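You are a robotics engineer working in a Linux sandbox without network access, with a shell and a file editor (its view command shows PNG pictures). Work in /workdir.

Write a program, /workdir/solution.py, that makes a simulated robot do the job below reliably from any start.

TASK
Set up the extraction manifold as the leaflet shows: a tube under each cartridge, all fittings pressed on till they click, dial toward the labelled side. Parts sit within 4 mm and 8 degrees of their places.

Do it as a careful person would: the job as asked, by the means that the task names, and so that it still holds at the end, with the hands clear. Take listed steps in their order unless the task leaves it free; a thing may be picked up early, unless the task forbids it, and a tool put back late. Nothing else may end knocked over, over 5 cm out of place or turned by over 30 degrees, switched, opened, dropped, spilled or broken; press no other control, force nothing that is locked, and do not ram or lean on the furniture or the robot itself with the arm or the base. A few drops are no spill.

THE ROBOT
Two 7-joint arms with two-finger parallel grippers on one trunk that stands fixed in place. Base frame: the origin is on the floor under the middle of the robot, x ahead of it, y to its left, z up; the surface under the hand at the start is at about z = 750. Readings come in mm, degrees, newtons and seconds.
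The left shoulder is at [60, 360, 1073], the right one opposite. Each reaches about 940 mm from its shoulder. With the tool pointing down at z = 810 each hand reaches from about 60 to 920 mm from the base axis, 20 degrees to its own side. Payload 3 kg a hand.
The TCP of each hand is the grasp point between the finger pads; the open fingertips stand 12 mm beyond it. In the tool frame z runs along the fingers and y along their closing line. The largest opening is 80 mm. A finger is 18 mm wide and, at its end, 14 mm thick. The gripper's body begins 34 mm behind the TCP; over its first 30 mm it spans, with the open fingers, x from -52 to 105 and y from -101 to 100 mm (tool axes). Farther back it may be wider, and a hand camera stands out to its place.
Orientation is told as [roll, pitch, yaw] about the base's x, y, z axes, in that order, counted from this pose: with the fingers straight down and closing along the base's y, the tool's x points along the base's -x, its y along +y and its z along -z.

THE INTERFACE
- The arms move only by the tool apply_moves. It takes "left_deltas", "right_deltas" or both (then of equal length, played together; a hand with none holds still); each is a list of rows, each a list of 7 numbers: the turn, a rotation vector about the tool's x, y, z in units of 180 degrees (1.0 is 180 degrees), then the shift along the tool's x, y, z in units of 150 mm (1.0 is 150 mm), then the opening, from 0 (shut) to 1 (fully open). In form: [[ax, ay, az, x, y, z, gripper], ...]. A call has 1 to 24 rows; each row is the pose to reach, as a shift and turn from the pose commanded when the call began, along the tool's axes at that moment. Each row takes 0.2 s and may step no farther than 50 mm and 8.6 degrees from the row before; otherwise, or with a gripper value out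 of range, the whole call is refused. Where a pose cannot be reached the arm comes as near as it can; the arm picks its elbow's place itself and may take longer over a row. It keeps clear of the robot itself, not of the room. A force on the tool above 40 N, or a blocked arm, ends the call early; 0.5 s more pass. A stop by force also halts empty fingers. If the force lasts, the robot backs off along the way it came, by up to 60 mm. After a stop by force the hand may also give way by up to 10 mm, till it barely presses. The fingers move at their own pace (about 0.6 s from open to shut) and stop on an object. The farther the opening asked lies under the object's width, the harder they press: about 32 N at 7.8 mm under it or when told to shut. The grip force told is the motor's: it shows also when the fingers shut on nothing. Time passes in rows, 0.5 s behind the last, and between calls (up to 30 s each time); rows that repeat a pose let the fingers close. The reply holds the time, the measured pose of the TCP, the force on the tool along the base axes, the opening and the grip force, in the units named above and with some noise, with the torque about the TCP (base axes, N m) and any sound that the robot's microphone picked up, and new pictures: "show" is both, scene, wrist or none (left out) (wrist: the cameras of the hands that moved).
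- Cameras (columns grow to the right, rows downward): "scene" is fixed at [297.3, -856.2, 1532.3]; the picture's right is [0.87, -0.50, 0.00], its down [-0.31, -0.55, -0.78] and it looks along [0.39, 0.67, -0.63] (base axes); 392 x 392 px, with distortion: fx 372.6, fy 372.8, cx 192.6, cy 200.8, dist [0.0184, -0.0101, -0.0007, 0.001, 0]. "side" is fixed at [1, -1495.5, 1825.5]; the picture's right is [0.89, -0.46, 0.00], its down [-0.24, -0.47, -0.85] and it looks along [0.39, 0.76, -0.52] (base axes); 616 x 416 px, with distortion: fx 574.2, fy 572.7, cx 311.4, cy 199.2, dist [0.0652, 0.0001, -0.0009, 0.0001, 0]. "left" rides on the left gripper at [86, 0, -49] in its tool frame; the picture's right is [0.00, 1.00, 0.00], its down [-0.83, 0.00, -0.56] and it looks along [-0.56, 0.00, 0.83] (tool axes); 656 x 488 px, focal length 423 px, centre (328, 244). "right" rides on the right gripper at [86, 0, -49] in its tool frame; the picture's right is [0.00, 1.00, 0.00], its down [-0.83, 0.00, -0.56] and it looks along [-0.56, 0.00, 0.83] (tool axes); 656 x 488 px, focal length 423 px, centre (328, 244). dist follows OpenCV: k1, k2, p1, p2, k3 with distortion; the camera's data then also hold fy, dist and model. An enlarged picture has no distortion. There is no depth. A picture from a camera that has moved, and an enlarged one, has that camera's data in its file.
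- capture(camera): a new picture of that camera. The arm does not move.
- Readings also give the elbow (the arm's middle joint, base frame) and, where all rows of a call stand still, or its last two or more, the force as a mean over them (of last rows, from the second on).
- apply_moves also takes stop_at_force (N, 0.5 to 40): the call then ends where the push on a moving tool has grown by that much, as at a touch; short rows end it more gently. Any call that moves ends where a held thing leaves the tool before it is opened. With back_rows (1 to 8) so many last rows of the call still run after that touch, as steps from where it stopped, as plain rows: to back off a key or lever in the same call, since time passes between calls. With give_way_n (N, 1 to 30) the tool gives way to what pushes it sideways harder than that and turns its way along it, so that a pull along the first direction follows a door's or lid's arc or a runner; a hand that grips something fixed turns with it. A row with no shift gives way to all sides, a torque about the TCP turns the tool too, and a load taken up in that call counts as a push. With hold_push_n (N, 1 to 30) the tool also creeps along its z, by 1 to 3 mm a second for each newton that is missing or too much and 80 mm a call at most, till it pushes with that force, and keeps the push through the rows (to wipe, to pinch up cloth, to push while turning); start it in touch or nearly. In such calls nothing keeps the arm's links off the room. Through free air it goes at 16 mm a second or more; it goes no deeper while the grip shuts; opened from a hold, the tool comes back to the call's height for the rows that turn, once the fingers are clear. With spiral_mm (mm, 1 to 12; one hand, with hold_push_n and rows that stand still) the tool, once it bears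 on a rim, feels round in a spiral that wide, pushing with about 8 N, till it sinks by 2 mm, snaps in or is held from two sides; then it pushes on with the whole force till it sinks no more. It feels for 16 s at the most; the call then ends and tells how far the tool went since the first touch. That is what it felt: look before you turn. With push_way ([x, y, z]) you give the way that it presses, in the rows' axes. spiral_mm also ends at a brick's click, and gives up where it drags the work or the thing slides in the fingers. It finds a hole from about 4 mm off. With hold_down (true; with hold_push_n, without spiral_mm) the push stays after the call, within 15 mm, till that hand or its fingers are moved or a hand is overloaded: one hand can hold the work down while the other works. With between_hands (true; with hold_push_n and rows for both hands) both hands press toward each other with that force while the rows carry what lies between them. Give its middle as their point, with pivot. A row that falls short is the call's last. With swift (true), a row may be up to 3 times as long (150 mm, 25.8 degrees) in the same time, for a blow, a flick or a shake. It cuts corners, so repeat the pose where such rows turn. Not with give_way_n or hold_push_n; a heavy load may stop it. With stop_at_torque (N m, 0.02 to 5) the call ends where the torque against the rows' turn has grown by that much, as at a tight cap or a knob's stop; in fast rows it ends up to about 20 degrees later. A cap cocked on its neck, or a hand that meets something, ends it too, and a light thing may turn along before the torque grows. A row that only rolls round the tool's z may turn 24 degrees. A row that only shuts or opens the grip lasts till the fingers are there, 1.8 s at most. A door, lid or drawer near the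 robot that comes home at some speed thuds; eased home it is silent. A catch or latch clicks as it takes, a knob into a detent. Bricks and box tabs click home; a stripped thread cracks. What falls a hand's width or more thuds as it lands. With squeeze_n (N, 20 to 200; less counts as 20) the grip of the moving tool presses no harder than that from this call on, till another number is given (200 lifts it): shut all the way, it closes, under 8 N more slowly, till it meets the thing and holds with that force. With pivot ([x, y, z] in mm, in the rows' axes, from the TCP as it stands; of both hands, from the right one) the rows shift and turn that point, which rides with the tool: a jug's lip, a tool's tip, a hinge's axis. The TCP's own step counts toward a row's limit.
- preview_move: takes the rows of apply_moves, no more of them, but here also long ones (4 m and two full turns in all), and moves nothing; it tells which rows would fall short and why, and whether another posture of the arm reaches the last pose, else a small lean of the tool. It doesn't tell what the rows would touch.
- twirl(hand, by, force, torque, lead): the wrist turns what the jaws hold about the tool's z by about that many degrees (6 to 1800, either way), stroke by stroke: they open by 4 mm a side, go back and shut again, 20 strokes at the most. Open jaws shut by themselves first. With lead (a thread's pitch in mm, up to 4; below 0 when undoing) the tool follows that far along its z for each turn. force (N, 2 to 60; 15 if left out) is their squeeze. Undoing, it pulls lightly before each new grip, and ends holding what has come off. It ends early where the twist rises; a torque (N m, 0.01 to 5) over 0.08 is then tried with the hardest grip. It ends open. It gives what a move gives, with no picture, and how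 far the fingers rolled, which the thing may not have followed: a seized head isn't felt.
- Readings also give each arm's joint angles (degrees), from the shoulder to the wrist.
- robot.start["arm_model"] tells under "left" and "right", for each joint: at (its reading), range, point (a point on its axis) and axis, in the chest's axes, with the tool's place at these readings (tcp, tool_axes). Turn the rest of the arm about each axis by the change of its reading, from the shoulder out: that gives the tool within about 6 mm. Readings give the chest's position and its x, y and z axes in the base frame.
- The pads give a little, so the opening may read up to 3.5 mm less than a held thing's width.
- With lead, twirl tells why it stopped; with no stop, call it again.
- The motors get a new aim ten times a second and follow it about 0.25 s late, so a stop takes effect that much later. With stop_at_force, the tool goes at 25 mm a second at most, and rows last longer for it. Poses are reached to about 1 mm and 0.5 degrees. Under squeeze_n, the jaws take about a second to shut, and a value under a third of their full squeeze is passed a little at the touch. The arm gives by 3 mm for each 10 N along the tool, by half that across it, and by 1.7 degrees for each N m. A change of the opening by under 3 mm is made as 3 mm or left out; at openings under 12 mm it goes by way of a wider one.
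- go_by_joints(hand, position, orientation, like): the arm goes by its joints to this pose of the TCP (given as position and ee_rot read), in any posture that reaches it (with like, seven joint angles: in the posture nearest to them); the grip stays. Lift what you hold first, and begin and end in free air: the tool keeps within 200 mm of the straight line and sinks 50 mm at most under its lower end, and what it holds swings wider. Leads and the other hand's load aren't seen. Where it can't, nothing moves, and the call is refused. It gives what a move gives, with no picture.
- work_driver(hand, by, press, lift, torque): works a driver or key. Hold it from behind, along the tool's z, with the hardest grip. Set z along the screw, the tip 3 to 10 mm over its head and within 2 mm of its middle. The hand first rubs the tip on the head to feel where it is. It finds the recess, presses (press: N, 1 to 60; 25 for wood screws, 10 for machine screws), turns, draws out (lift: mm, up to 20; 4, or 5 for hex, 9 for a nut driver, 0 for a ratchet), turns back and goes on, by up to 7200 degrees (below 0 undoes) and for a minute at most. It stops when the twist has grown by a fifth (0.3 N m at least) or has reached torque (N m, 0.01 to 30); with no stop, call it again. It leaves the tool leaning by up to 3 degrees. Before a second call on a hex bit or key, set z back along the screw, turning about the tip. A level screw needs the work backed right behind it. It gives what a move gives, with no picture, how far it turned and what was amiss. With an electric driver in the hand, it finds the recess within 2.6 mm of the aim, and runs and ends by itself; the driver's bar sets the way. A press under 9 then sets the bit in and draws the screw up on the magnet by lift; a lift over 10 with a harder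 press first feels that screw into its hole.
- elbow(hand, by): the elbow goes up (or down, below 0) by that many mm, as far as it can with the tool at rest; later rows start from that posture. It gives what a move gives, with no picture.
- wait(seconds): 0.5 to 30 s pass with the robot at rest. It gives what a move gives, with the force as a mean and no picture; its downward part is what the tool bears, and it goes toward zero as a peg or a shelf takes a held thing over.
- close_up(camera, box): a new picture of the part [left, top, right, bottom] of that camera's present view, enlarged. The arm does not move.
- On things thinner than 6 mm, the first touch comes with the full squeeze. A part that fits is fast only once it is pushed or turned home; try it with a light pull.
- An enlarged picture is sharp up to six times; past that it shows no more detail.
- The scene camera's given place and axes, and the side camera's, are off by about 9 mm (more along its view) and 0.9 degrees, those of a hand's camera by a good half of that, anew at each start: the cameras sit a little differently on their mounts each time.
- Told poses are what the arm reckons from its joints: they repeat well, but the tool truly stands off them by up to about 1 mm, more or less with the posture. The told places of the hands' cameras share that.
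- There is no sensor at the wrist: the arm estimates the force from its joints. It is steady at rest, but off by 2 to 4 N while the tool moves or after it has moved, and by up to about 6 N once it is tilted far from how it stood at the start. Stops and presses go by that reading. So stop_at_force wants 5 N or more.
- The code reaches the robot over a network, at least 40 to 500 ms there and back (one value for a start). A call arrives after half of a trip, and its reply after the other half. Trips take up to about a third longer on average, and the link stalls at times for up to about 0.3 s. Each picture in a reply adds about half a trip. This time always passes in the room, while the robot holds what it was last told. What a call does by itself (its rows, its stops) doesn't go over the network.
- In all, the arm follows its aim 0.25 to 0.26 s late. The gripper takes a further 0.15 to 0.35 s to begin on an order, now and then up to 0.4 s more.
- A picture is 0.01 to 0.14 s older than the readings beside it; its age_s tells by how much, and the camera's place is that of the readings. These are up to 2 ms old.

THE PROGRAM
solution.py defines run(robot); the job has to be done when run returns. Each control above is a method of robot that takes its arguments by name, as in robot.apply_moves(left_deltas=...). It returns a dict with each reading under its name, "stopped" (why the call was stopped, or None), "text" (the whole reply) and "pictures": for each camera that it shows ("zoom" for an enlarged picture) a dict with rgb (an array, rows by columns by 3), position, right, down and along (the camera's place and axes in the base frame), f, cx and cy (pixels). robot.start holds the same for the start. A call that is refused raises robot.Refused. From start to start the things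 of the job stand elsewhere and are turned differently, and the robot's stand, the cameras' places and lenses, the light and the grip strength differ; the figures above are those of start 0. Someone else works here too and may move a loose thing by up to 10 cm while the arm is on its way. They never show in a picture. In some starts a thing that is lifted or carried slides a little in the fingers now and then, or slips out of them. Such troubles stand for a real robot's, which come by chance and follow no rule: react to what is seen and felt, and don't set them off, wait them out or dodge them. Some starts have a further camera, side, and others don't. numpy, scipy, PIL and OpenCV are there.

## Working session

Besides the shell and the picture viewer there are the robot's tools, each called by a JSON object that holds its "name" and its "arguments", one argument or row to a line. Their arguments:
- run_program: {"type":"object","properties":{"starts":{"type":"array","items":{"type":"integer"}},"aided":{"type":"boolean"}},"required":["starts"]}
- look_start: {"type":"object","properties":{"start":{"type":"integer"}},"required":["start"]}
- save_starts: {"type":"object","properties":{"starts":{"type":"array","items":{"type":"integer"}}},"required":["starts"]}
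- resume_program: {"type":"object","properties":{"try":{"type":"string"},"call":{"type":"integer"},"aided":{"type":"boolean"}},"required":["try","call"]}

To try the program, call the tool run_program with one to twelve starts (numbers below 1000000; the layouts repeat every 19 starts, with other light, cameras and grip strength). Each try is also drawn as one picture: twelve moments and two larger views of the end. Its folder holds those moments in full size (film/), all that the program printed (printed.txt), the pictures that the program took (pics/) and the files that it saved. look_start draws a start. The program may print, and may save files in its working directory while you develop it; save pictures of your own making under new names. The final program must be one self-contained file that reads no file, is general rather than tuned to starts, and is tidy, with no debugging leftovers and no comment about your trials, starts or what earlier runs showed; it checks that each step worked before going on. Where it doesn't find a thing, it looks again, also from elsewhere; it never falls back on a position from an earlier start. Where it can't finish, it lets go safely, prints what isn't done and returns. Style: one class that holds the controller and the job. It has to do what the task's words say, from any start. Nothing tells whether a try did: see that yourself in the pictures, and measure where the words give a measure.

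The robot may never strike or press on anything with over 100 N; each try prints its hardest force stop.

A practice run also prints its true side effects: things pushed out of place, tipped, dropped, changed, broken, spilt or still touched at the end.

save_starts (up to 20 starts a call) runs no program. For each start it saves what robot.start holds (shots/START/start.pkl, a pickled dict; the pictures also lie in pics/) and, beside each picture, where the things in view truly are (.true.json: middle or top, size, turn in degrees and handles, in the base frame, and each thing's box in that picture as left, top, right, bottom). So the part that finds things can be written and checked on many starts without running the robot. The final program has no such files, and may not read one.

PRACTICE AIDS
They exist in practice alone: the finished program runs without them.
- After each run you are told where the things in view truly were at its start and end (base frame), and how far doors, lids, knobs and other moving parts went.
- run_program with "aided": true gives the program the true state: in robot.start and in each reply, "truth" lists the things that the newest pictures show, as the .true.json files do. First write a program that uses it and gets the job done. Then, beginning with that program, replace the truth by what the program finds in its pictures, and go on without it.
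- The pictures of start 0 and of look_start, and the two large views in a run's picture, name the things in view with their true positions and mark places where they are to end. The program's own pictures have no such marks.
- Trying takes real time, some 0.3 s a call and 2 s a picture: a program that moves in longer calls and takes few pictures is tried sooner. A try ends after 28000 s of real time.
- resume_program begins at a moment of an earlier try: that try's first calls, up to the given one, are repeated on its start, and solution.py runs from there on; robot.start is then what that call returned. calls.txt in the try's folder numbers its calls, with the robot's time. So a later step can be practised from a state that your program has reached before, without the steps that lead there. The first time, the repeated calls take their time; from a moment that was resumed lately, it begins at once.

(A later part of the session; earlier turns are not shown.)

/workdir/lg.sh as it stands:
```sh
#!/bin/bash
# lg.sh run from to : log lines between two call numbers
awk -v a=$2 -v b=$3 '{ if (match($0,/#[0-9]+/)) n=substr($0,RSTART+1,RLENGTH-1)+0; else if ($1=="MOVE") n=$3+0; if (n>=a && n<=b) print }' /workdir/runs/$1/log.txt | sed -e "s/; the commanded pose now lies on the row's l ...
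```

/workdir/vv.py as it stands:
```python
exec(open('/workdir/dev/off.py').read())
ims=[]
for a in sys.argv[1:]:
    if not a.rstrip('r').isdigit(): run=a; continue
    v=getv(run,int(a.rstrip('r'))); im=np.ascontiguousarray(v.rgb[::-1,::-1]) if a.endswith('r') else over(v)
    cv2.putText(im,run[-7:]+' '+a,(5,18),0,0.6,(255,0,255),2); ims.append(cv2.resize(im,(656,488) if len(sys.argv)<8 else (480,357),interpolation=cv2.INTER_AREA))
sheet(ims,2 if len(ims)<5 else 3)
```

```bash
cd /workdir && ./lg.sh 019_start115 312 362 | cut -c1-175 | grep -v " sw p.*o80"; ./lg.sh 019_start115 376 392 | cut -c1-175| grep -v " sw p.*o80";  ./lg.sh 019_start115 440 453 | cut -c1-175| grep -v " sw p.*o80"
```

```text
 #312 t514 r n24 {F24} p[ 760.4 -296.5 918.7] F[-0.1 -0.3 2.7] o11.0 g31 stopped in row 21: FORCE {'heard': 'snap'}
 #313 t515 r n1 p[ 760. -295.1 917.9] F[-0.4 0.5 2. ] o22.0 g0 
 #314 t516 r n4 p[ 759.7 -294.8 963.4] F[-0.7 1.2 -1.3] o22.0 g0 
 fit v315 stopcock 0.74 d[-0.7 0.8 0.5] r[ 0.2 -0.6 -1.6]
MOVE call 315 t516 step 10: stopcock 1 right 105/-0>45/-0 to rack [-64.2 15.8 6. ] cost 1.2 
 #316 t522 r n16 sw p[602.2 63.3 822.1] F[-1.2 2.2 1. ] o22.0 g0 
 fit v317 stopcock 0.83 d[ 0. -0.4 0. ] r[ 0.4 -0.9 -0.1]
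 #318 t523 r n3 p[601.5 62.5 787.9] F[1. 0.1 1. ] o22.0 g0 
 #319 t525 r n5 {F10} p[601.7 62.9 763.1] F[-1.3 1.9 -0.2] o22.0 g0 
 #320 t526 r n1 p[601.8 62.9 762.9] F[ 0.8 -0.1 0.3] o11.0 g31 
 #321 t530 r n12 sw p[ 573.7 -124.9 780.7] F[-0.7 0.2 -0.4] o11.0 g31 
 fit v322 stopcock 0.00 d[0. 0. 0.] r[-0. 0. -0.]
 fit v322 stopcock 0.73 d[ -6.8 -5.5 -13.4] r[-29.8 16.4 4.8]
 fit v322 stopcock 0.70 d[-0.5 1. 0.1] r[ 3.9 3.7 -1.4]
MOVE call 322 t530 step 10: cartridge 4 right 145/51>-30/-35 to rack [ 68. 168. 4.] cost 2.4 
 #323 t535 r n13 sw p[ 573. -124.4 1215.9] F[ 0.7 1.4 -2. ] o11.0 g31 
 #325 t538 r go_by n0 p[ 765.7 -688.2 1128. ] F[ 0.9 -2.9 -0.9] o11.0 g31 
TROUBLE step 10 call 328 the right arm was stopped on its way: it found no way there; nothing moved
 #329 t539 r n1 p[ 765.8 -687.9 1128. ] F[ 1. -2.8 -0.9] o11.0 g31 
 #330 t540 r n3 sw p[ 766. -687.6 1143.1] F[ 0.2 -1.4 -0.7] o11.0 g31 
 #331 t544 r go_by n0 p[ 577.2 -415.5 873.7] F[-0.2 1.9 -1.2] o11.0 g31 
 #332 t544 r n1 p[ 576.8 -416. 874.1] F[-0.5 0.6 0.6] o11.0 g31 
 #333 t550 r n21 {F6} p[ 577.4 -415.6 764.2] F[ 0.3 0.9 -0.7] o11.0 g31 
 #334 t551 r n1 p[ 577.3 -415.6 764.3] F[ 0.5 0.6 -0.5] o22.0 g0 
 #335 t553 r n4 p[ 576.8 -415.8 809. ] F[ 0.7 -0.4 -1.3] o22.0 g0 
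 #336 t556 r n13 sw p[ 331. -520.8 1100.8] F[ 1.4 -0.6 -0.5] o22.0 g0 
 #337 t558 l n6 sw p[ 457.3 183.4 1131.1] F[ 1.9 0.6 -0.3] o79.7 g0 
 #340 t561 l n5 sw p[ 538.8 359.4 1089.9] F[3.4 0.9 0.4] o79.7 g0 
 #343 t564 l n5 sw p[ 595.8 116.4 1069.6] F[0.1 0.6 0.4] o79.7 g0 
 #346 t568 l n10 sw p[ 549.8 62.4 1067.7] F[1.6 0.2 0. ] o79.7 g0 
 #349 t577 l n15 sw p[ 329.2 479.9 1100.2] F[ 1.8 0. -1. ] o79.7 g0 
 found {'tube': 5, 'cartridge': 5, 'stopcock': 5, 'plug': 1, 'gauge': 1, 'rack': 1, 'tank': 1, 'lid': 1, 'carrier': 1}
MOVE call 349 t577 step 10: stopcock 1 right 1/-0>32/0 to rack [-60.9 11.7 6. ] cost 1.2 
 #350 t582 r n11 sw p[ 579.5 -416.7 822.2] F[ 1.2 0.8 -0.7] o21.8 g0 
 fit v351 stopcock 0.82 d[-0.1 -0.9 0. ] r[-1.3 -0.1 -1. ]
 #352 t583 r n3 p[ 577.5 -415.8 788.1] F[-1. 1.9 -0.1] o21.8 g0 
 #353 t585 r n5 {F10} p[ 579.1 -416.6 763.5] F[ 0.6 0.6 -0.1] o21.8 g0 
 #354 t586 r n1 p[ 579.2 -416.6 763.5] F[ 0.9 0.6 -0.2] o11.0 g31 
 #355 t589 r n11 sw p[ 569.9 -122.2 780.6] F[ 1. -0.4 1.9] o10.9 g31 
 fit v356 stopcock 0.00 d[0. 0. 0.] r[0. 0. 0.]
 fit v356 stopcock 0.68 d[ -8.4 -4. -15. ] r[-24.5 25.4 4.9]
 fit v356 stopcock 0.64 d[ 1. 1.7 -0.5] r[-6.4 -5.9 7.6]
MOVE call 356 t589 step 10: cartridge 4 right 144/51>-30/-35 to rack [ 68. 168. 4.] cost 2.4 
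 #357 t595 r n13 sw p[ 571.6 -122.2 1215.9] F[1.2 1. 0.6] o11.0 g31 
 #358 t599 r go_by n0 p[ 833.8 -758.9 901.3] F[-1.5 -2.4 -0.8] o10.9 g31 stopped: the arm was blocked (hand on something outside) {'the right wrist leant on something, up
TROUBLE step 10 call 358 the right arm was stopped on its way: stopped: the arm was blocked (hand on something outside); t
 #359 t600 r n1 p[ 834.6 -758.2 901.7] F[-2.1 -1. 0.9] o10.9 g31 {'stops so far': 1}
 #360 t602 r n5 sw p[ 834.2 -758.7 999.5] F[-0.6 -1.1 -1.4] o10.9 g31 {'stops so far': 1}
 #361 t605 r go_by n0 p[ 577.8 -416.2 999.1] F[ 2.4 1.2 -1.8] o10.9 g32 {'stops so far': 1}
 #362 t607 r n5 p[ 577.9 -414.9 873.6] F[ 1.7 -0.3 0.2] o10.9 g31 {'stops so far': 1}
 #376 t628 l n5 sw p[ 519.8 -25.8 1085.4] F[2.1 0.7 1.3] o79.7 g0 {'stops so far': 1}
 #379 t644 l n17 sw p[ 332.2 480.4 1100.4] F[ 2.6 -1.8 0.1] o79.7 g0 {'stops so far': 1}
 found {'tube': 5, 'cartridge': 5, 'stopcock': 5, 'plug': 1, 'gauge': 1, 'rack': 1, 'tank': 1, 'lid': 1, 'carrier': 1}
MOVE call 379 t644 step 10: stopcock 1 right 2/-0>32/0 to rack [-61. 11.9 6. ] cost 1.2 
 #380 t650 r n13 sw p[ 577.5 -410.8 823.8] F[ 0.1 -2.1 0.2] o21.7 g0 {'stops so far': 1}
 fit v381 stopcock 0.84 d[ 0.1 -0.5 -0. ] r[-0.9 0. -0.3]
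 #382 t652 r n3 p[ 577.2 -411.6 787.8] F[ 1. 0.4 -1.4] o21.7 g0 {'stops so far': 1}
 #383 t654 r n5 {F10} p[ 577.1 -411.9 762.6] F[ 0.4 -0.6 0.8] o21.7 g0 {'stops so far': 1}
 #384 t655 r n1 p[ 577. -412. 762.6] F[ 0.8 -0.2 0.8] o11.0 g31 {'stops so far': 1}
 #385 t658 r n11 sw p[ 572.3 -122.7 780.7] F[0.5 0.8 1.2] o11.0 g31 {'stops so far': 1}
 fit v386 stopcock 0.00 d[0. 0. 0.] r[-0. -0. 0.]
 fit v386 stopcock 0.72 d[ -8.8 -3.8 -13.9] r[-22. 25.4 4.8]
 fit v386 stopcock 0.69 d[0.1 0.8 0.2] r[-4.9 -4.5 5.4]
MOVE call 386 t658 step 10: plug 1 right -97/52>0/-38 to rack [0. 0. 5.] cost 1.9 
 #387 t664 r n13 sw p[ 572.8 -124.4 1228.3] F[ 2. -0.1 -0.2] o11.0 g31 {'stops so far': 1}
 #389 t667 r go_by n0 p[ 581.1 -119.7 1021.5] F[ 1.3 0.6 -0.4] o11.0 g32 {'stops so far': 1}
 #390 t670 r go_by n0 p[ 537.9 -151.7 864.5] F[ 3. -2.5 3.5] o11.0 g31 stopped: the force on the tool passed its limit at 40 N (the readings are from after the stop) {'st
TROUBLE step 10 call 390 the right arm was stopped on its way: stopped: the force on the tool passed its limit at 40 N (th
 #391 t671 r n1 p[ 537.8 -151.5 864.3] F[ 2.7 -1. 1.1] o11.0 g31 {'stops so far': '2, the hardest at 40 N'}
 #392 t672 r n4 sw p[ 538.2 -151.6 949.3] F[ 1.7 -1.6 1. ] o11.0 g31 {'stops so far': '2, the hardest at 40 N'}
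 #441 t770 l n5 sw p[ 597.8 117.5 1069.4] F[ 0.7 -0.3 0.3] o79.7 g0 {'stops so far': '3, the hardest at 40 N'}
 #444 t774 l n10 sw p[ 549.4 60.5 1068.2] F[2.8 0.3 0.7] o79.7 g0 {'stops so far': '3, the hardest at 40 N'}
 #447 t787 l n15 sw p[ 329.7 480.2 1100.1] F[ 3. -0.7 0.7] o79.7 g0 {'stops so far': '3, the hardest at 40 N'}
 found {'tube': 5, 'cartridge': 5, 'stopcock': 5, 'plug': 1, 'gauge': 1, 'rack': 1, 'tank': 1, 'lid': 1, 'carrier': 1}
MOVE call 447 t787 step 10: stopcock 1 right -3/0>57/0 to rack [-67.8 18.8 6. ] cost 1.1 
 #448 t793 r n12 sw p[ 578.3 -414.8 822.7] F[ 0.5 -0.3 0.4] o21.7 g0 {'stops so far': '3, the hardest at 40 N'}
 fit v449 stopcock 0.79 d[ 0.1 -0.1 0. ] r[ 4.8 -0.2 1.1]
 #450 t794 r n3 p[ 577.7 -415.9 788.1] F[0.4 1.4 0. ] o21.7 g0 {'stops so far': '3, the hardest at 40 N'}
 #451 t796 r n5 {F10} p[ 578.7 -416.1 766. ] F[ 0.3 1.5 -1.5] o21.7 g0 stopped in row 5: FORCE {'stops so far': '3, the hardest at 40 N'}
 #452 t798 r n3 p[ 577.5 -415.9 822.6] F[2.1 1.9 0.5] o21.7 g0 {'stops so far': '3, the hardest at 40 N'}
TROUBLE step 10 call 452 the hand met something on its way to the stopcock
 #453 t801 r n13 sw p[ 329. -520.4 1100. ] F[1.8 0.6 0. ] o21.7 g0 {'stops so far': '3, the hardest at 40 N'}
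Not in place: 2 x stopcock, 1 x plug, 5 x cartridge, 1 x gauge
FAILED gave up step 10 t801
```

View /workdir/runs/019_start115/film.png

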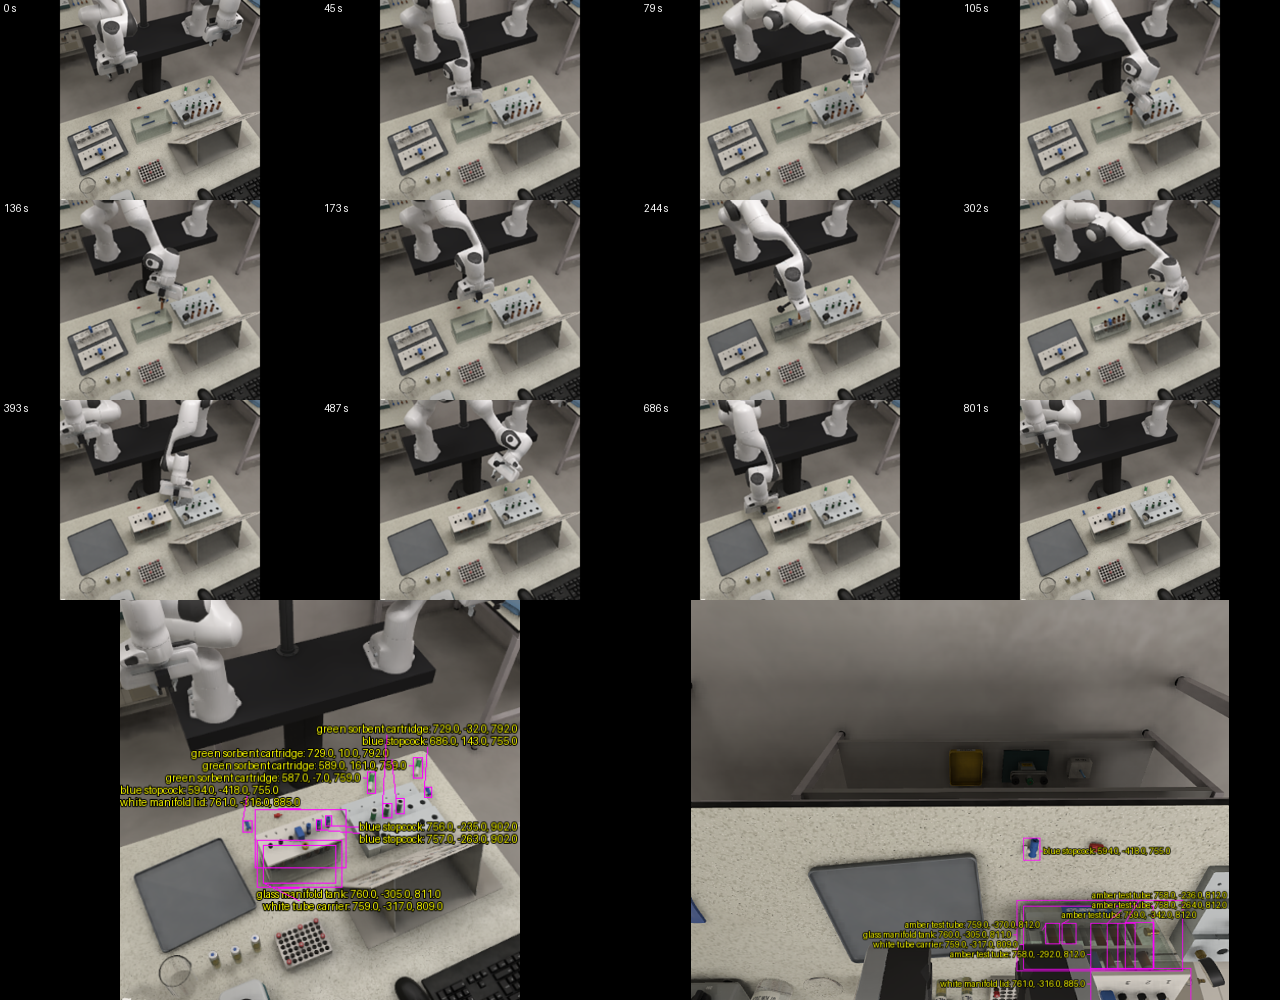

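```bash
cd /workdir && f(){ echo "== $1"; ./lg.sh 019_start$1 $2 $3 | cut -c1-${4:-140} | grep -v " sw p.*o\(80\|79\)"; }; f 104 226 254; f 104 425 441;  python vv.py 019_start104 230 238 241 243 249 440
```

```text
== 104
 #226 t372 l n4 p[ 553. -112.6 834.7] F[ 0.5 -0.3 -1.1] o21.6 g0 
 fit v227 stopcock 0.82 d[-0.2 -2.3 0.5] r[-0.1 -0.1 -0.1]
MOVE call 227 t372 step 8: stopcock 1 right -0/-0>132/0 to lid [ 0. 53. 20.] cost 0.5 
 #228 t374 l n2 sw p[ 553. -112.7 834.6] F[ 0.7 -0.2 -1. ] o21.6 g0 
 #229 t378 l go_by n0 p[ 329.5 479.7 1100. ] F[ 0.8 -0.1 0.3] o21.6 g0 
 #230 t379 l n1 p[ 330.7 480. 1099.9] F[ 1. -0.3 0.4] o21.6 g0 
 #231 t382 r n14 sw p[ 560.8 -117.6 853.2] F[-0.3 1.9 -1.3] o21.8 g0 
 fit v232 stopcock 0.85 d[-0. 1.4 0.1] r[ 0.3 0.1 -1.2]
 #233 t384 r n3 p[ 562.9 -117.1 818.9] F[ 0.2 1.5 -0.1] o21.8 g0 
 #234 t386 r n5 {F10} p[ 562.1 -116.6 792.8] F[-1.4 0.6 -1.3] o21.8 g0 
 #235 t387 r n1 p[ 562.1 -116.6 793. ] F[-1.2 0.7 -1.2] o11.2 g40 
 #236 t392 r n23 sw p[ 670.2 -248.1 947.8] F[ 0.1 1.4 -0.2] o11.2 g40 
 fit v237 stopcock 0.82 d[-0. -0.4 2.5] r[ -0.3 -0.4 -41.6]
MOVE call 237 t392 step 8: stopcock 1 right 132/0>87/-1 to rack [0. 0. 5.] cost 0.1 
 #238 t394 r n3 sw p[ 669.7 -248.3 992.4] F[ 1.3 0.8 -1.1] o11.2 g40 
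 #239 t396 r go_by n0 p[ 562.6 -116.5 993.1] F[-0.2 -0.6 -1.3] o11.2 g40 
 #240 t398 r n6 p[ 562.7 -116.2 841.9] F[ 0. 1.4 -2. ] o11.2 g40 
 fit v241 stopcock 0.76 d[ 0.3 -0.3 0.9] r[-0.5 -0.2 3. ]
 fit v241 rack 0.78 d[-0.3 -0.1 0.1] r[ 0. -0. 0.1]
 #242 t401 r n5 p[ 562.1 -116.2 801.8] F[-1.5 -0.2 -0.3] o11.2 g40 
 fit v243 stopcock 0.82 d[ 0.1 -0.5 -0.5] r[-0.9 -0. -1.6]
 fit v243 rack 0.71 d[-0.3 -0.1 0.2] r[ 0. -0. 0.1]
 #244 t402 r n3 p[ 562.1 -116.5 793.6] F[ 0.9 -1.6 -1.7] o11.2 g40 
 #245 t403 r n1 p[ 561.9 -116.3 792.7] F[-3.2 -3.4 8.7] o11.2 g40 
 #246 t404 r n1 p[ 561.4 -116. 807.1] F[-1.2 1. -0.7] o11.2 g40 
TROUBLE step 8 call 246 the stopcock does not go in
 #247 t405 r n1 p[ 561.2 -115.9 807.8] F[-0.5 2.6 -1.3] o11.2 g40 
 #248 t408 r n8 sw p[ 562.9 -115.7 842.5] F[-0.2 1.6 0.6] o11.2 g40 
 fit v249 stopcock 0.76 d[-0.3 -0.2 -0.1] r[-0.5 0.3 -1.6]
 fit v249 rack 0.66 d[-0.8 0.7 -0. ] r[-0. 0. -0.1]
 #250 t410 r n5 p[ 561.3 -115.3 801.7] F[0. 2. 0.1] o11.2 g40 
 fit v251 stopcock 0.79 d[ 0.1 -0.2 -0.1] r[-0.3 0.1 1.4]
 fit v251 rack 0.68 d[-0.8 0.8 -0.1] r[-0. 0. -0.1]
 #252 t411 r n3 p[ 561.2 -115.9 792.6] F[-1.3 -1. 1.4] o11.2 g40 
 #253 t412 r n1 p[ 561.2 -116. 792.5] F[-5.1 -2.1 9.4] o11.2 g40 
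 #254 t413 r n1 p[ 561.7 -114.8 808.5] F[-0.6 0.9 -1.2] o11.2 g39 
TROUBLE step 8 call 254 the stopcock does not go in
== 104
 #425 t695 r n4 {F6} p[475.6 -28.8 809.5] F[-0.7 1.1 -0.3] o14.3 g40 
 #426 t698 r n9 {F6} p[496.4 -66.6 808.7] F[ 0.4 1.3 -0.4] o14.3 g40 
 #427 t698 r n1 p[494.1 -62.8 808.7] F[-2.2 1.4 -1.3] o14.3 g40 
 #428 t700 r n4 p[494. -63.2 853.8] F[-0.8 1.4 -0.4] o14.3 g40 
 #429 t703 r n10 sw p[505. 9. 955.7] F[-2.5 -0.4 0.1] o14.3 g40 
MOVE call 430 t703 step 11: cartridge 3 right -0/16>45/0 to rack [ 68. 126. 4.] cost 1.3 
 #431 t706 r n10 sw p[631.7 11.9 885.4] F[-0.2 1.2 1.7] o14.3 g40 
 fit v432 cartridge 0.74 d[ 0.3 -0.1 -0.1] r[ 0. -0.2 -0. ]
 fit v432 rack 0.44 d[-0.8 -0.2 -0.1] r[-0. 0. -0.]
 #433 t709 r n5 p[631. 11.5 843.7] F[-1.9 1.1 0.3] o14.3 g40 
 fit v434 cartridge 0.73 d[-0.2 0.2 0. ] r[0.1 0.1 0. ]
 fit v434 rack 0.46 d[-0.4 -0.3 -0. ] r[0. 0. 0.]
 #435 t710 r n3 p[630.4 11.7 835.4] F[ 0.1 1.8 -1. ] o14.3 g40 
 #436 t712 r n5 {F12} p[630.8 11.5 813.2] F[0.4 2.1 1.3] o14.3 g40 
 #437 t713 r n1 p[630.6 11.6 810.1] F[-1.7 1.3 0. ] o14.3 g40 
 #438 t715 r n1 p[630.6 11.7 809.5] F[-0.9 0.8 -1.1] o25.4 g0 
 #439 t716 r n4 p[630.8 11.5 854.8] F[-0.5 2. 0.5] o25.4 g0 
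 fit v440 cartridge 0.07 d[ 0.1 -0.1 0. ] r[ 0. 0. -0.]
TROUBLE step 11 call 440 the cartridge is not where it should be
 #441 t721 r n18 sw p[ 330.6 -518.5 1103.3] F[-0.1 0.9 -1.2] o25.4 g0 Traceback (most recent call last):
  File "/workdir/vv.py", line 5, in <module>
    v=getv(run,int(a.rstrip('r'))); im=np.ascontiguousarray(v.rgb[::-1,::-1]) if a.endswith('r') else over(v)
  File "<string>", line 47, in getv
FileNotFoundError: [Errno 2] No such file or directory: '/workdir/runs/019_start104/v230.pkl'
```

```bash
cd /workdir; ls; wc -l src/*.py; cat src/a_shapes.py
```

```text
__pycache__
dev
e1.py
e2.py
e3.py
e4.py
e5.py
ed.py
lg.sh
ls_truth.py
m_side0.png
m_side1.png
mk.sh
mont.py
o1.txt
o2.txt
o3.txt
o4.txt
o5.txt
o6.txt
o7.txt
pics
runs
shots
solution.py
src
src_017
start0
t1.py
t10.py
t11.py
t12.py
t13.py
t14.py
t15.py
t16.py
t17.py
t18.py
t19.py
t2.py
t20.py
t21.py
t22.py
t23.py
t24.py
t25.py
t3.py
t30.py
t31.py
t32.py
t33.py
t34.py
t4.py
t40.py
t41.py
t42.py
t43.py
t44.py
t5.py
t50.py
t51.py
t52.py
t53.py
t54.py
t55.py
t56.py
t57.py
t58.py
t59.py
t6.py
t60.py
t61.py
t62.py
t63.py
t64.py
t65.py
t66.py
t7.py
t8.py
t9.py
truth_all.txt
v.png
v0.png
v2.png
v3.png
v5.png
vv.py
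  220 src/a_shapes.py
  295 src/b_vision.py
  163 src/c_arm.py
  236 src/d_class.py
  133 src/e_find.py
  203 src/f_plan.py
  267 src/g_work.py
 1517 total
"""Sets up a solid-phase extraction manifold with two arms and their hand cameras.

Every thing is a few boxes and rods. These shapes are fitted to the edges in the
pictures, and they are the obstacles by which grips and ways are chosen. A part
that lies on the bench is first stood up in the rack and then taken from above.

Lengths are in mm, angles in degrees, poses are 4 x 4 matrices. A thing's own frame
has its origin at its foot or tip, z up, x to its back and y toward place 1.
"""
import collections
import functools
import itertools
from types import SimpleNamespace

import cv2
import numpy as np
from scipy import ndimage
from scipy.optimize import least_squares
from scipy.spatial.transform import Rotation

BENCH = 750.0
HANDS = ('left', 'right')
PLACES = (81, 53, 25, -25, -53, -81)


# ---------------------------------------------------------------- poses

def frame(x=0.0, y=0.0, z=0.0, yaw=0.0, pitch=0.0, roll=0.0):
    pose = np.eye(4)
    if yaw or pitch or roll:
        pose[:3, :3] = Rotation.from_euler('ZYX', [yaw, pitch, roll], degrees=True).as_matrix()
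    pose[:3, 3] = x, y, z
    return pose


def twist(step):
    """The pose made of a shift and a rotation vector."""
    pose = frame(*step[:3])
    pose[:3, :3] = Rotation.from_rotvec(step[3:6], degrees=True).as_matrix()
    return pose


def untwist(pose):
    return np.r_[pose[:3, 3], Rotation.from_matrix(pose[:3, :3]).as_rotvec(degrees=True)]


def gap(first, second):
    """The distance and the angle between two poses."""
    step = untwist(inv(first) @ second)
    return norm(step[:3]), norm(step[3:])


def carry(pose, points):
    return np.asarray(points) @ pose[:3, :3].T + pose[:3, 3]


def raised(pose, height):
    return frame(z=height) @ pose


def upright(pose):
    return pose[2, 2] > 0.8


def heading(vector):
    return np.degrees(np.arctan2(vector[1], vector[0]))


def unit(vectors):
    return vectors / (norm(vectors, axis=-1, keepdims=True) + 1e-9)


inv, norm = np.linalg.inv, np.linalg.norm
DOWN = frame(pitch=180)
SIZE = np.array([656.0, 488.0])
CAMERA = frame(86, 0, -49, pitch=-34.27) @ frame(yaw=90)


# ---------------------------------------------------------------- shapes

# Blueness, greenness and darkness against the bench.
COLOURS = {'bench': (0, 0, 0), 'white': (0, 0, 0), 'grey': (0, 0, 0), 'glass': (0, 0, 0),
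           'dark': (0, 0, -0.2), 'blue': (0.27, -0.05, -0.09), 'green': (0.06, 0.17, -0.12),
           'red': (-0.31, -0.165, -0.08), 'amber': (-0.22, -0.025, -0.11), 'brass': (-0.18, 0.035, -0.1)}
NAMES, TINTS = list(COLOURS), np.array(list(COLOURS.values()))


def box(colour, x, y, z, base=frame()):
    low, high = np.array([x, y, z], float).T
    return NAMES.index(colour), False, base @ frame(*(low + high) / 2), (high - low) / 2


def rod(colour, radius, z, base=frame()):
    return NAMES.index(colour), True, base @ frame(z=np.mean(z)), np.array([radius, radius, np.ptp(z) / 2])


def hole(colour, radius, x, y, z):
    return rod(colour, radius, (z - 1, z + 0.05), frame(x, y))


def moved(pose, shape):
    return [(colour, is_rod, pose @ place, half) for colour, is_rod, place, half in shape]


RACK_SEATS = {'stopcock': [frame(0, 42 * k, 5) for k in range(6)],
              'cartridge': [frame(68, 42 * k, 4) for k in range(1, 6)],
              'tube': [frame(134.3, 42 * k, 4) for k in range(1, 6)],
              'gauge': [frame(134.3, 2, 34)]}
RACK_SEATS['plug'] = RACK_SEATS['stopcock']

# The first solid of a shape is the mark by which it is spotted.
SHAPES = {
    'stopcock': [rod('blue', 5.8, (8, 36.8)), rod('white', 1.9, (0.3, 8)), rod('white', 4.2, (-9, 7), frame(z=17, pitch=90)),
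                 box('white', (-14, -9.2), (-1.7, 1.7), (9.2, 24.8))],
    'plug': [rod('red', 6, (8, 25.6)), rod('red', 1.9, (0.3, 8))],
    'cartridge': [rod('green', 7.7, (39, 69)), rod('white', 7.7, (11, 39)), rod('white', 7.7, (69, 75)),
                  rod('white', 10.5, (75, 76.5)), rod('white', 1.9, (0.3, 11)), hole('dark', 6.5, 0, 0, 76.5)],
    'tube': [rod('amber', 7.75, (5, 81)), rod('white', 7.9, (81, 89.2)), rod('amber', 7.75, (89.2, 99.3)), rod('amber', 5, (0, 5))],
    'gauge': [rod('dark', 20.9, (-8.8, 8.8), frame(z=45, pitch=90)), rod('white', 18.9, (-9, -8), frame(z=45, pitch=90)),
              rod('brass', 7, (10, 17.5)), rod('brass', 4.5, (17.5, 25)), rod('brass', 4, (0, 10))],
    'carrier': [box('blue', (-10.5, 10.5), (-6.7, 6.7), (64, 101.2)), box('white', (-17, 17), (-94.7, 94.7), (58.5, 63.2)),
                box('white', (-39.5, 39.5), (-96.7, 96.7), (10, 11.2)), box('glass', (-39.5, 39.5), (-97, 97), (0, 10))],
    'lid': [box('blue', (-15.2, 15.2), (-8.2, 8.2), (19, 41)), box('white', (-50, 50), (-107.4, 107.4), (9.8, 17.3)),
            box('white', (-41, 41), (-98, 98), (0, 9.8)), rod('brass', 8.8, (18, 30.5), frame(37)),
            *(rod('dark', 5.9, (18.2, 27.4), frame(y=y)) for y in PLACES)],
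    'tank': [box('blue', (-47.6, -47.5), (-40, 40), (11.6, 30.4)),
             rod('brass', 6.7, (104.9, 111), frame(z=30, roll=-90)), rod('brass', 3.7, (111, 126.6), frame(z=30, roll=-90)),
             *(box('glass', x, (-105, 105), (0, 122)) for x in ((-47.5, -42.5), (42.5, 47.5))),
             *(box('glass', (-47.5, 47.5), y, (0, 122)) for y in ((-105, -100), (100, 105)))],
    'rack': [box('grey', (-27, 33), (-19.5, 231), (0, 13)), box('grey', (33, 98), (-19.5, 231), (0, 33.5)),
             box('grey', (98, 170), (-19.5, 231), (0, 44)),
             *(hole('dark', 2.4, *seat[:2, 3], 13) for seat in RACK_SEATS['stopcock']),
             *(hole('dark', 9, *seat[:2, 3], 33.5) for seat in RACK_SEATS['cartridge']),
             *(hole('dark', 9, *seat[:2, 3], 44) for seat in RACK_SEATS['tube'])],
}
SHAPES['filled rack'] = [rod(colour, 7.75, z, seat) for seat in RACK_SEATS['tube'] for colour, z in
                         (('amber', (40, 81)), ('white', (81, 89)), ('amber', (89, 99.5)))] + SHAPES['rack']

# Behind the rack stand the leaflet and other people's things: the arms keep out of there.
KEEP_OUT = [box('glass', (0, 600), (-1500, 1500), (0, 700), frame(224, pitch=16))]


def hand_shape(opening):
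    """The gripper and its camera in the tool frame; the pads come first."""
    fingers = [box(colour, (-x, x), sorted(side * (opening / 2 + np.array(y))), z)
               for colour, x, y, z in (('dark', 9, (0, 14), (-6.5, 12)), ('grey', 10, (3, 20), (-20, -6.5)),
                                       ('grey', 10.5, (9, 25), (-34, -20))) for side in (-1, 1)]
    return fingers + [box('white', (-20, 20), (-95, 95), (-42, -34)), box('white', (-28, 28), (-101, 101), (-110, -42)),
                      box('white', (-52, -28), (-18, 18), (-83, -49)),
                      box('dark', (0, 66), (-8, 8), (-5.5, 5.5), frame(26, 0, -91, pitch=-22)),
                      box('dark', (-12, 12), (-12, 12), (-25, -1), CAMERA)]


def stack(shape):
    colour, is_rod, pose, half = map(np.array, zip(*shape))
    return SimpleNamespace(colour=colour, is_rod=is_rod, turn=pose[:, :3, :3], middle=pose[:, :3, 3], half=half)


def skin(shape, step):
    """Points all over the surface of a shape."""
    points = []
    for _, is_rod, pose, half in shape:
        grid = np.array(list(itertools.product(*(np.linspace(-h, h, int(np.ceil(2 * h / step)) + 1) for h in half))))
        grid = grid[(np.abs(grid) > half - 1e-6).any(1)]
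        if is_rod:
            grid[:, :2] *= np.minimum(1, half[0] / (norm(grid[:, :2], axis=1, keepdims=True) + 1e-9))
        points.append(carry(pose, grid))
    return np.vstack(points)


def cover(shape, step, radius=0):
    """Balls (x, y, z, radius) on the surface of a shape."""
    points = skin(shape, step)
    return np.c_[points, np.full(len(points), radius)]


@functools.lru_cache(maxsize=None)
def hand_balls(opening):
    """Groups of balls that cover the hand. Those of the pads are hollow: they may come a little nearer to things."""
    shape = hand_shape(opening)
    wrist = np.array([[0, 0, -125, 52], [0, 0, -165, 52.0]])
    return [cover(shape[:2], 5, -2), cover(shape[2:6], 7.5), cover(shape[-2:], 6), cover(shape[6:-2], 9), wrist]


def room_around(pose, balls, solids, most):
    """The least distance from the balls to the solids and (but for hollow balls) to the bench, told up to `most`."""
    points, radii = carry(pose, balls[:, :3]), balls[:, 3]
    room = min(most, (points[:, 2] - radii).min() - BENCH) if radii[0] >= 0 else most
    extent = np.einsum('mij,mj->mi', np.abs(solids.turn), solids.half) + most + radii.max()
    for k in np.flatnonzero(((solids.middle + extent > points.min(0)) & (solids.middle - extent < points.max(0))).all(1)):
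        local = (points - solids.middle[k]) @ solids.turn[k]
        beyond = np.abs(local) - solids.half[k]
        if solids.is_rod[k]:
            beyond = np.c_[np.hypot(local[:, 0], local[:, 1]) - solids.half[k, 0], beyond[:, 2]]
        outside = np.maximum(beyond, 0)
        distance = np.sqrt(np.einsum('ni,ni->n', outside, outside))
        room = min(room, (np.where(distance > 0, distance, -1) - radii).min())
        if room < 0:
            break
    return room


def cast(solids, eye, points):
    """For the rays from the eye through the points: the first solid met and how far off it is."""
    rays, away = unit(points - eye), eye - solids.middle
    close = (away ** 2 - solids.half ** 2).sum(1) < (rays @ away.T) ** 2
    ray, solid = np.nonzero(close & (solids.colour != NAMES.index('glass')))
    origin, half = np.einsum('mji,mj->im', solids.turn, away)[:, solid], solids.half[solid].T
    way = np.einsum('pji,pj->ip', solids.turn[solid], rays[ray]) + 1e-12
    ends = (-half - origin) / way, (half - origin) / way
    near, far = np.minimum(*ends), np.maximum(*ends)
    a, b = (way[:2] ** 2).sum(0), (origin[:2] * way[:2]).sum(0)
    square = b * b - a * ((origin[:2] ** 2).sum(0) - half[0] ** 2)
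    root = np.sign(square) * np.sqrt(np.abs(square))
    enter = np.maximum(near[2], np.where(solids.is_rod[solid], (-b - root) / a, near[:2].max(0)))
    leave = np.minimum(far[2], np.where(solids.is_rod[solid], (-b + root) / a, far[:2].min(0)))
    depth = np.full(close.shape, np.inf)
    depth[ray, solid] = np.where((enter < leave) & (enter > 0), enter, np.inf)
    return np.where(depth.min(1) < np.inf, depth.argmin(1), -1), depth.min(1)
```

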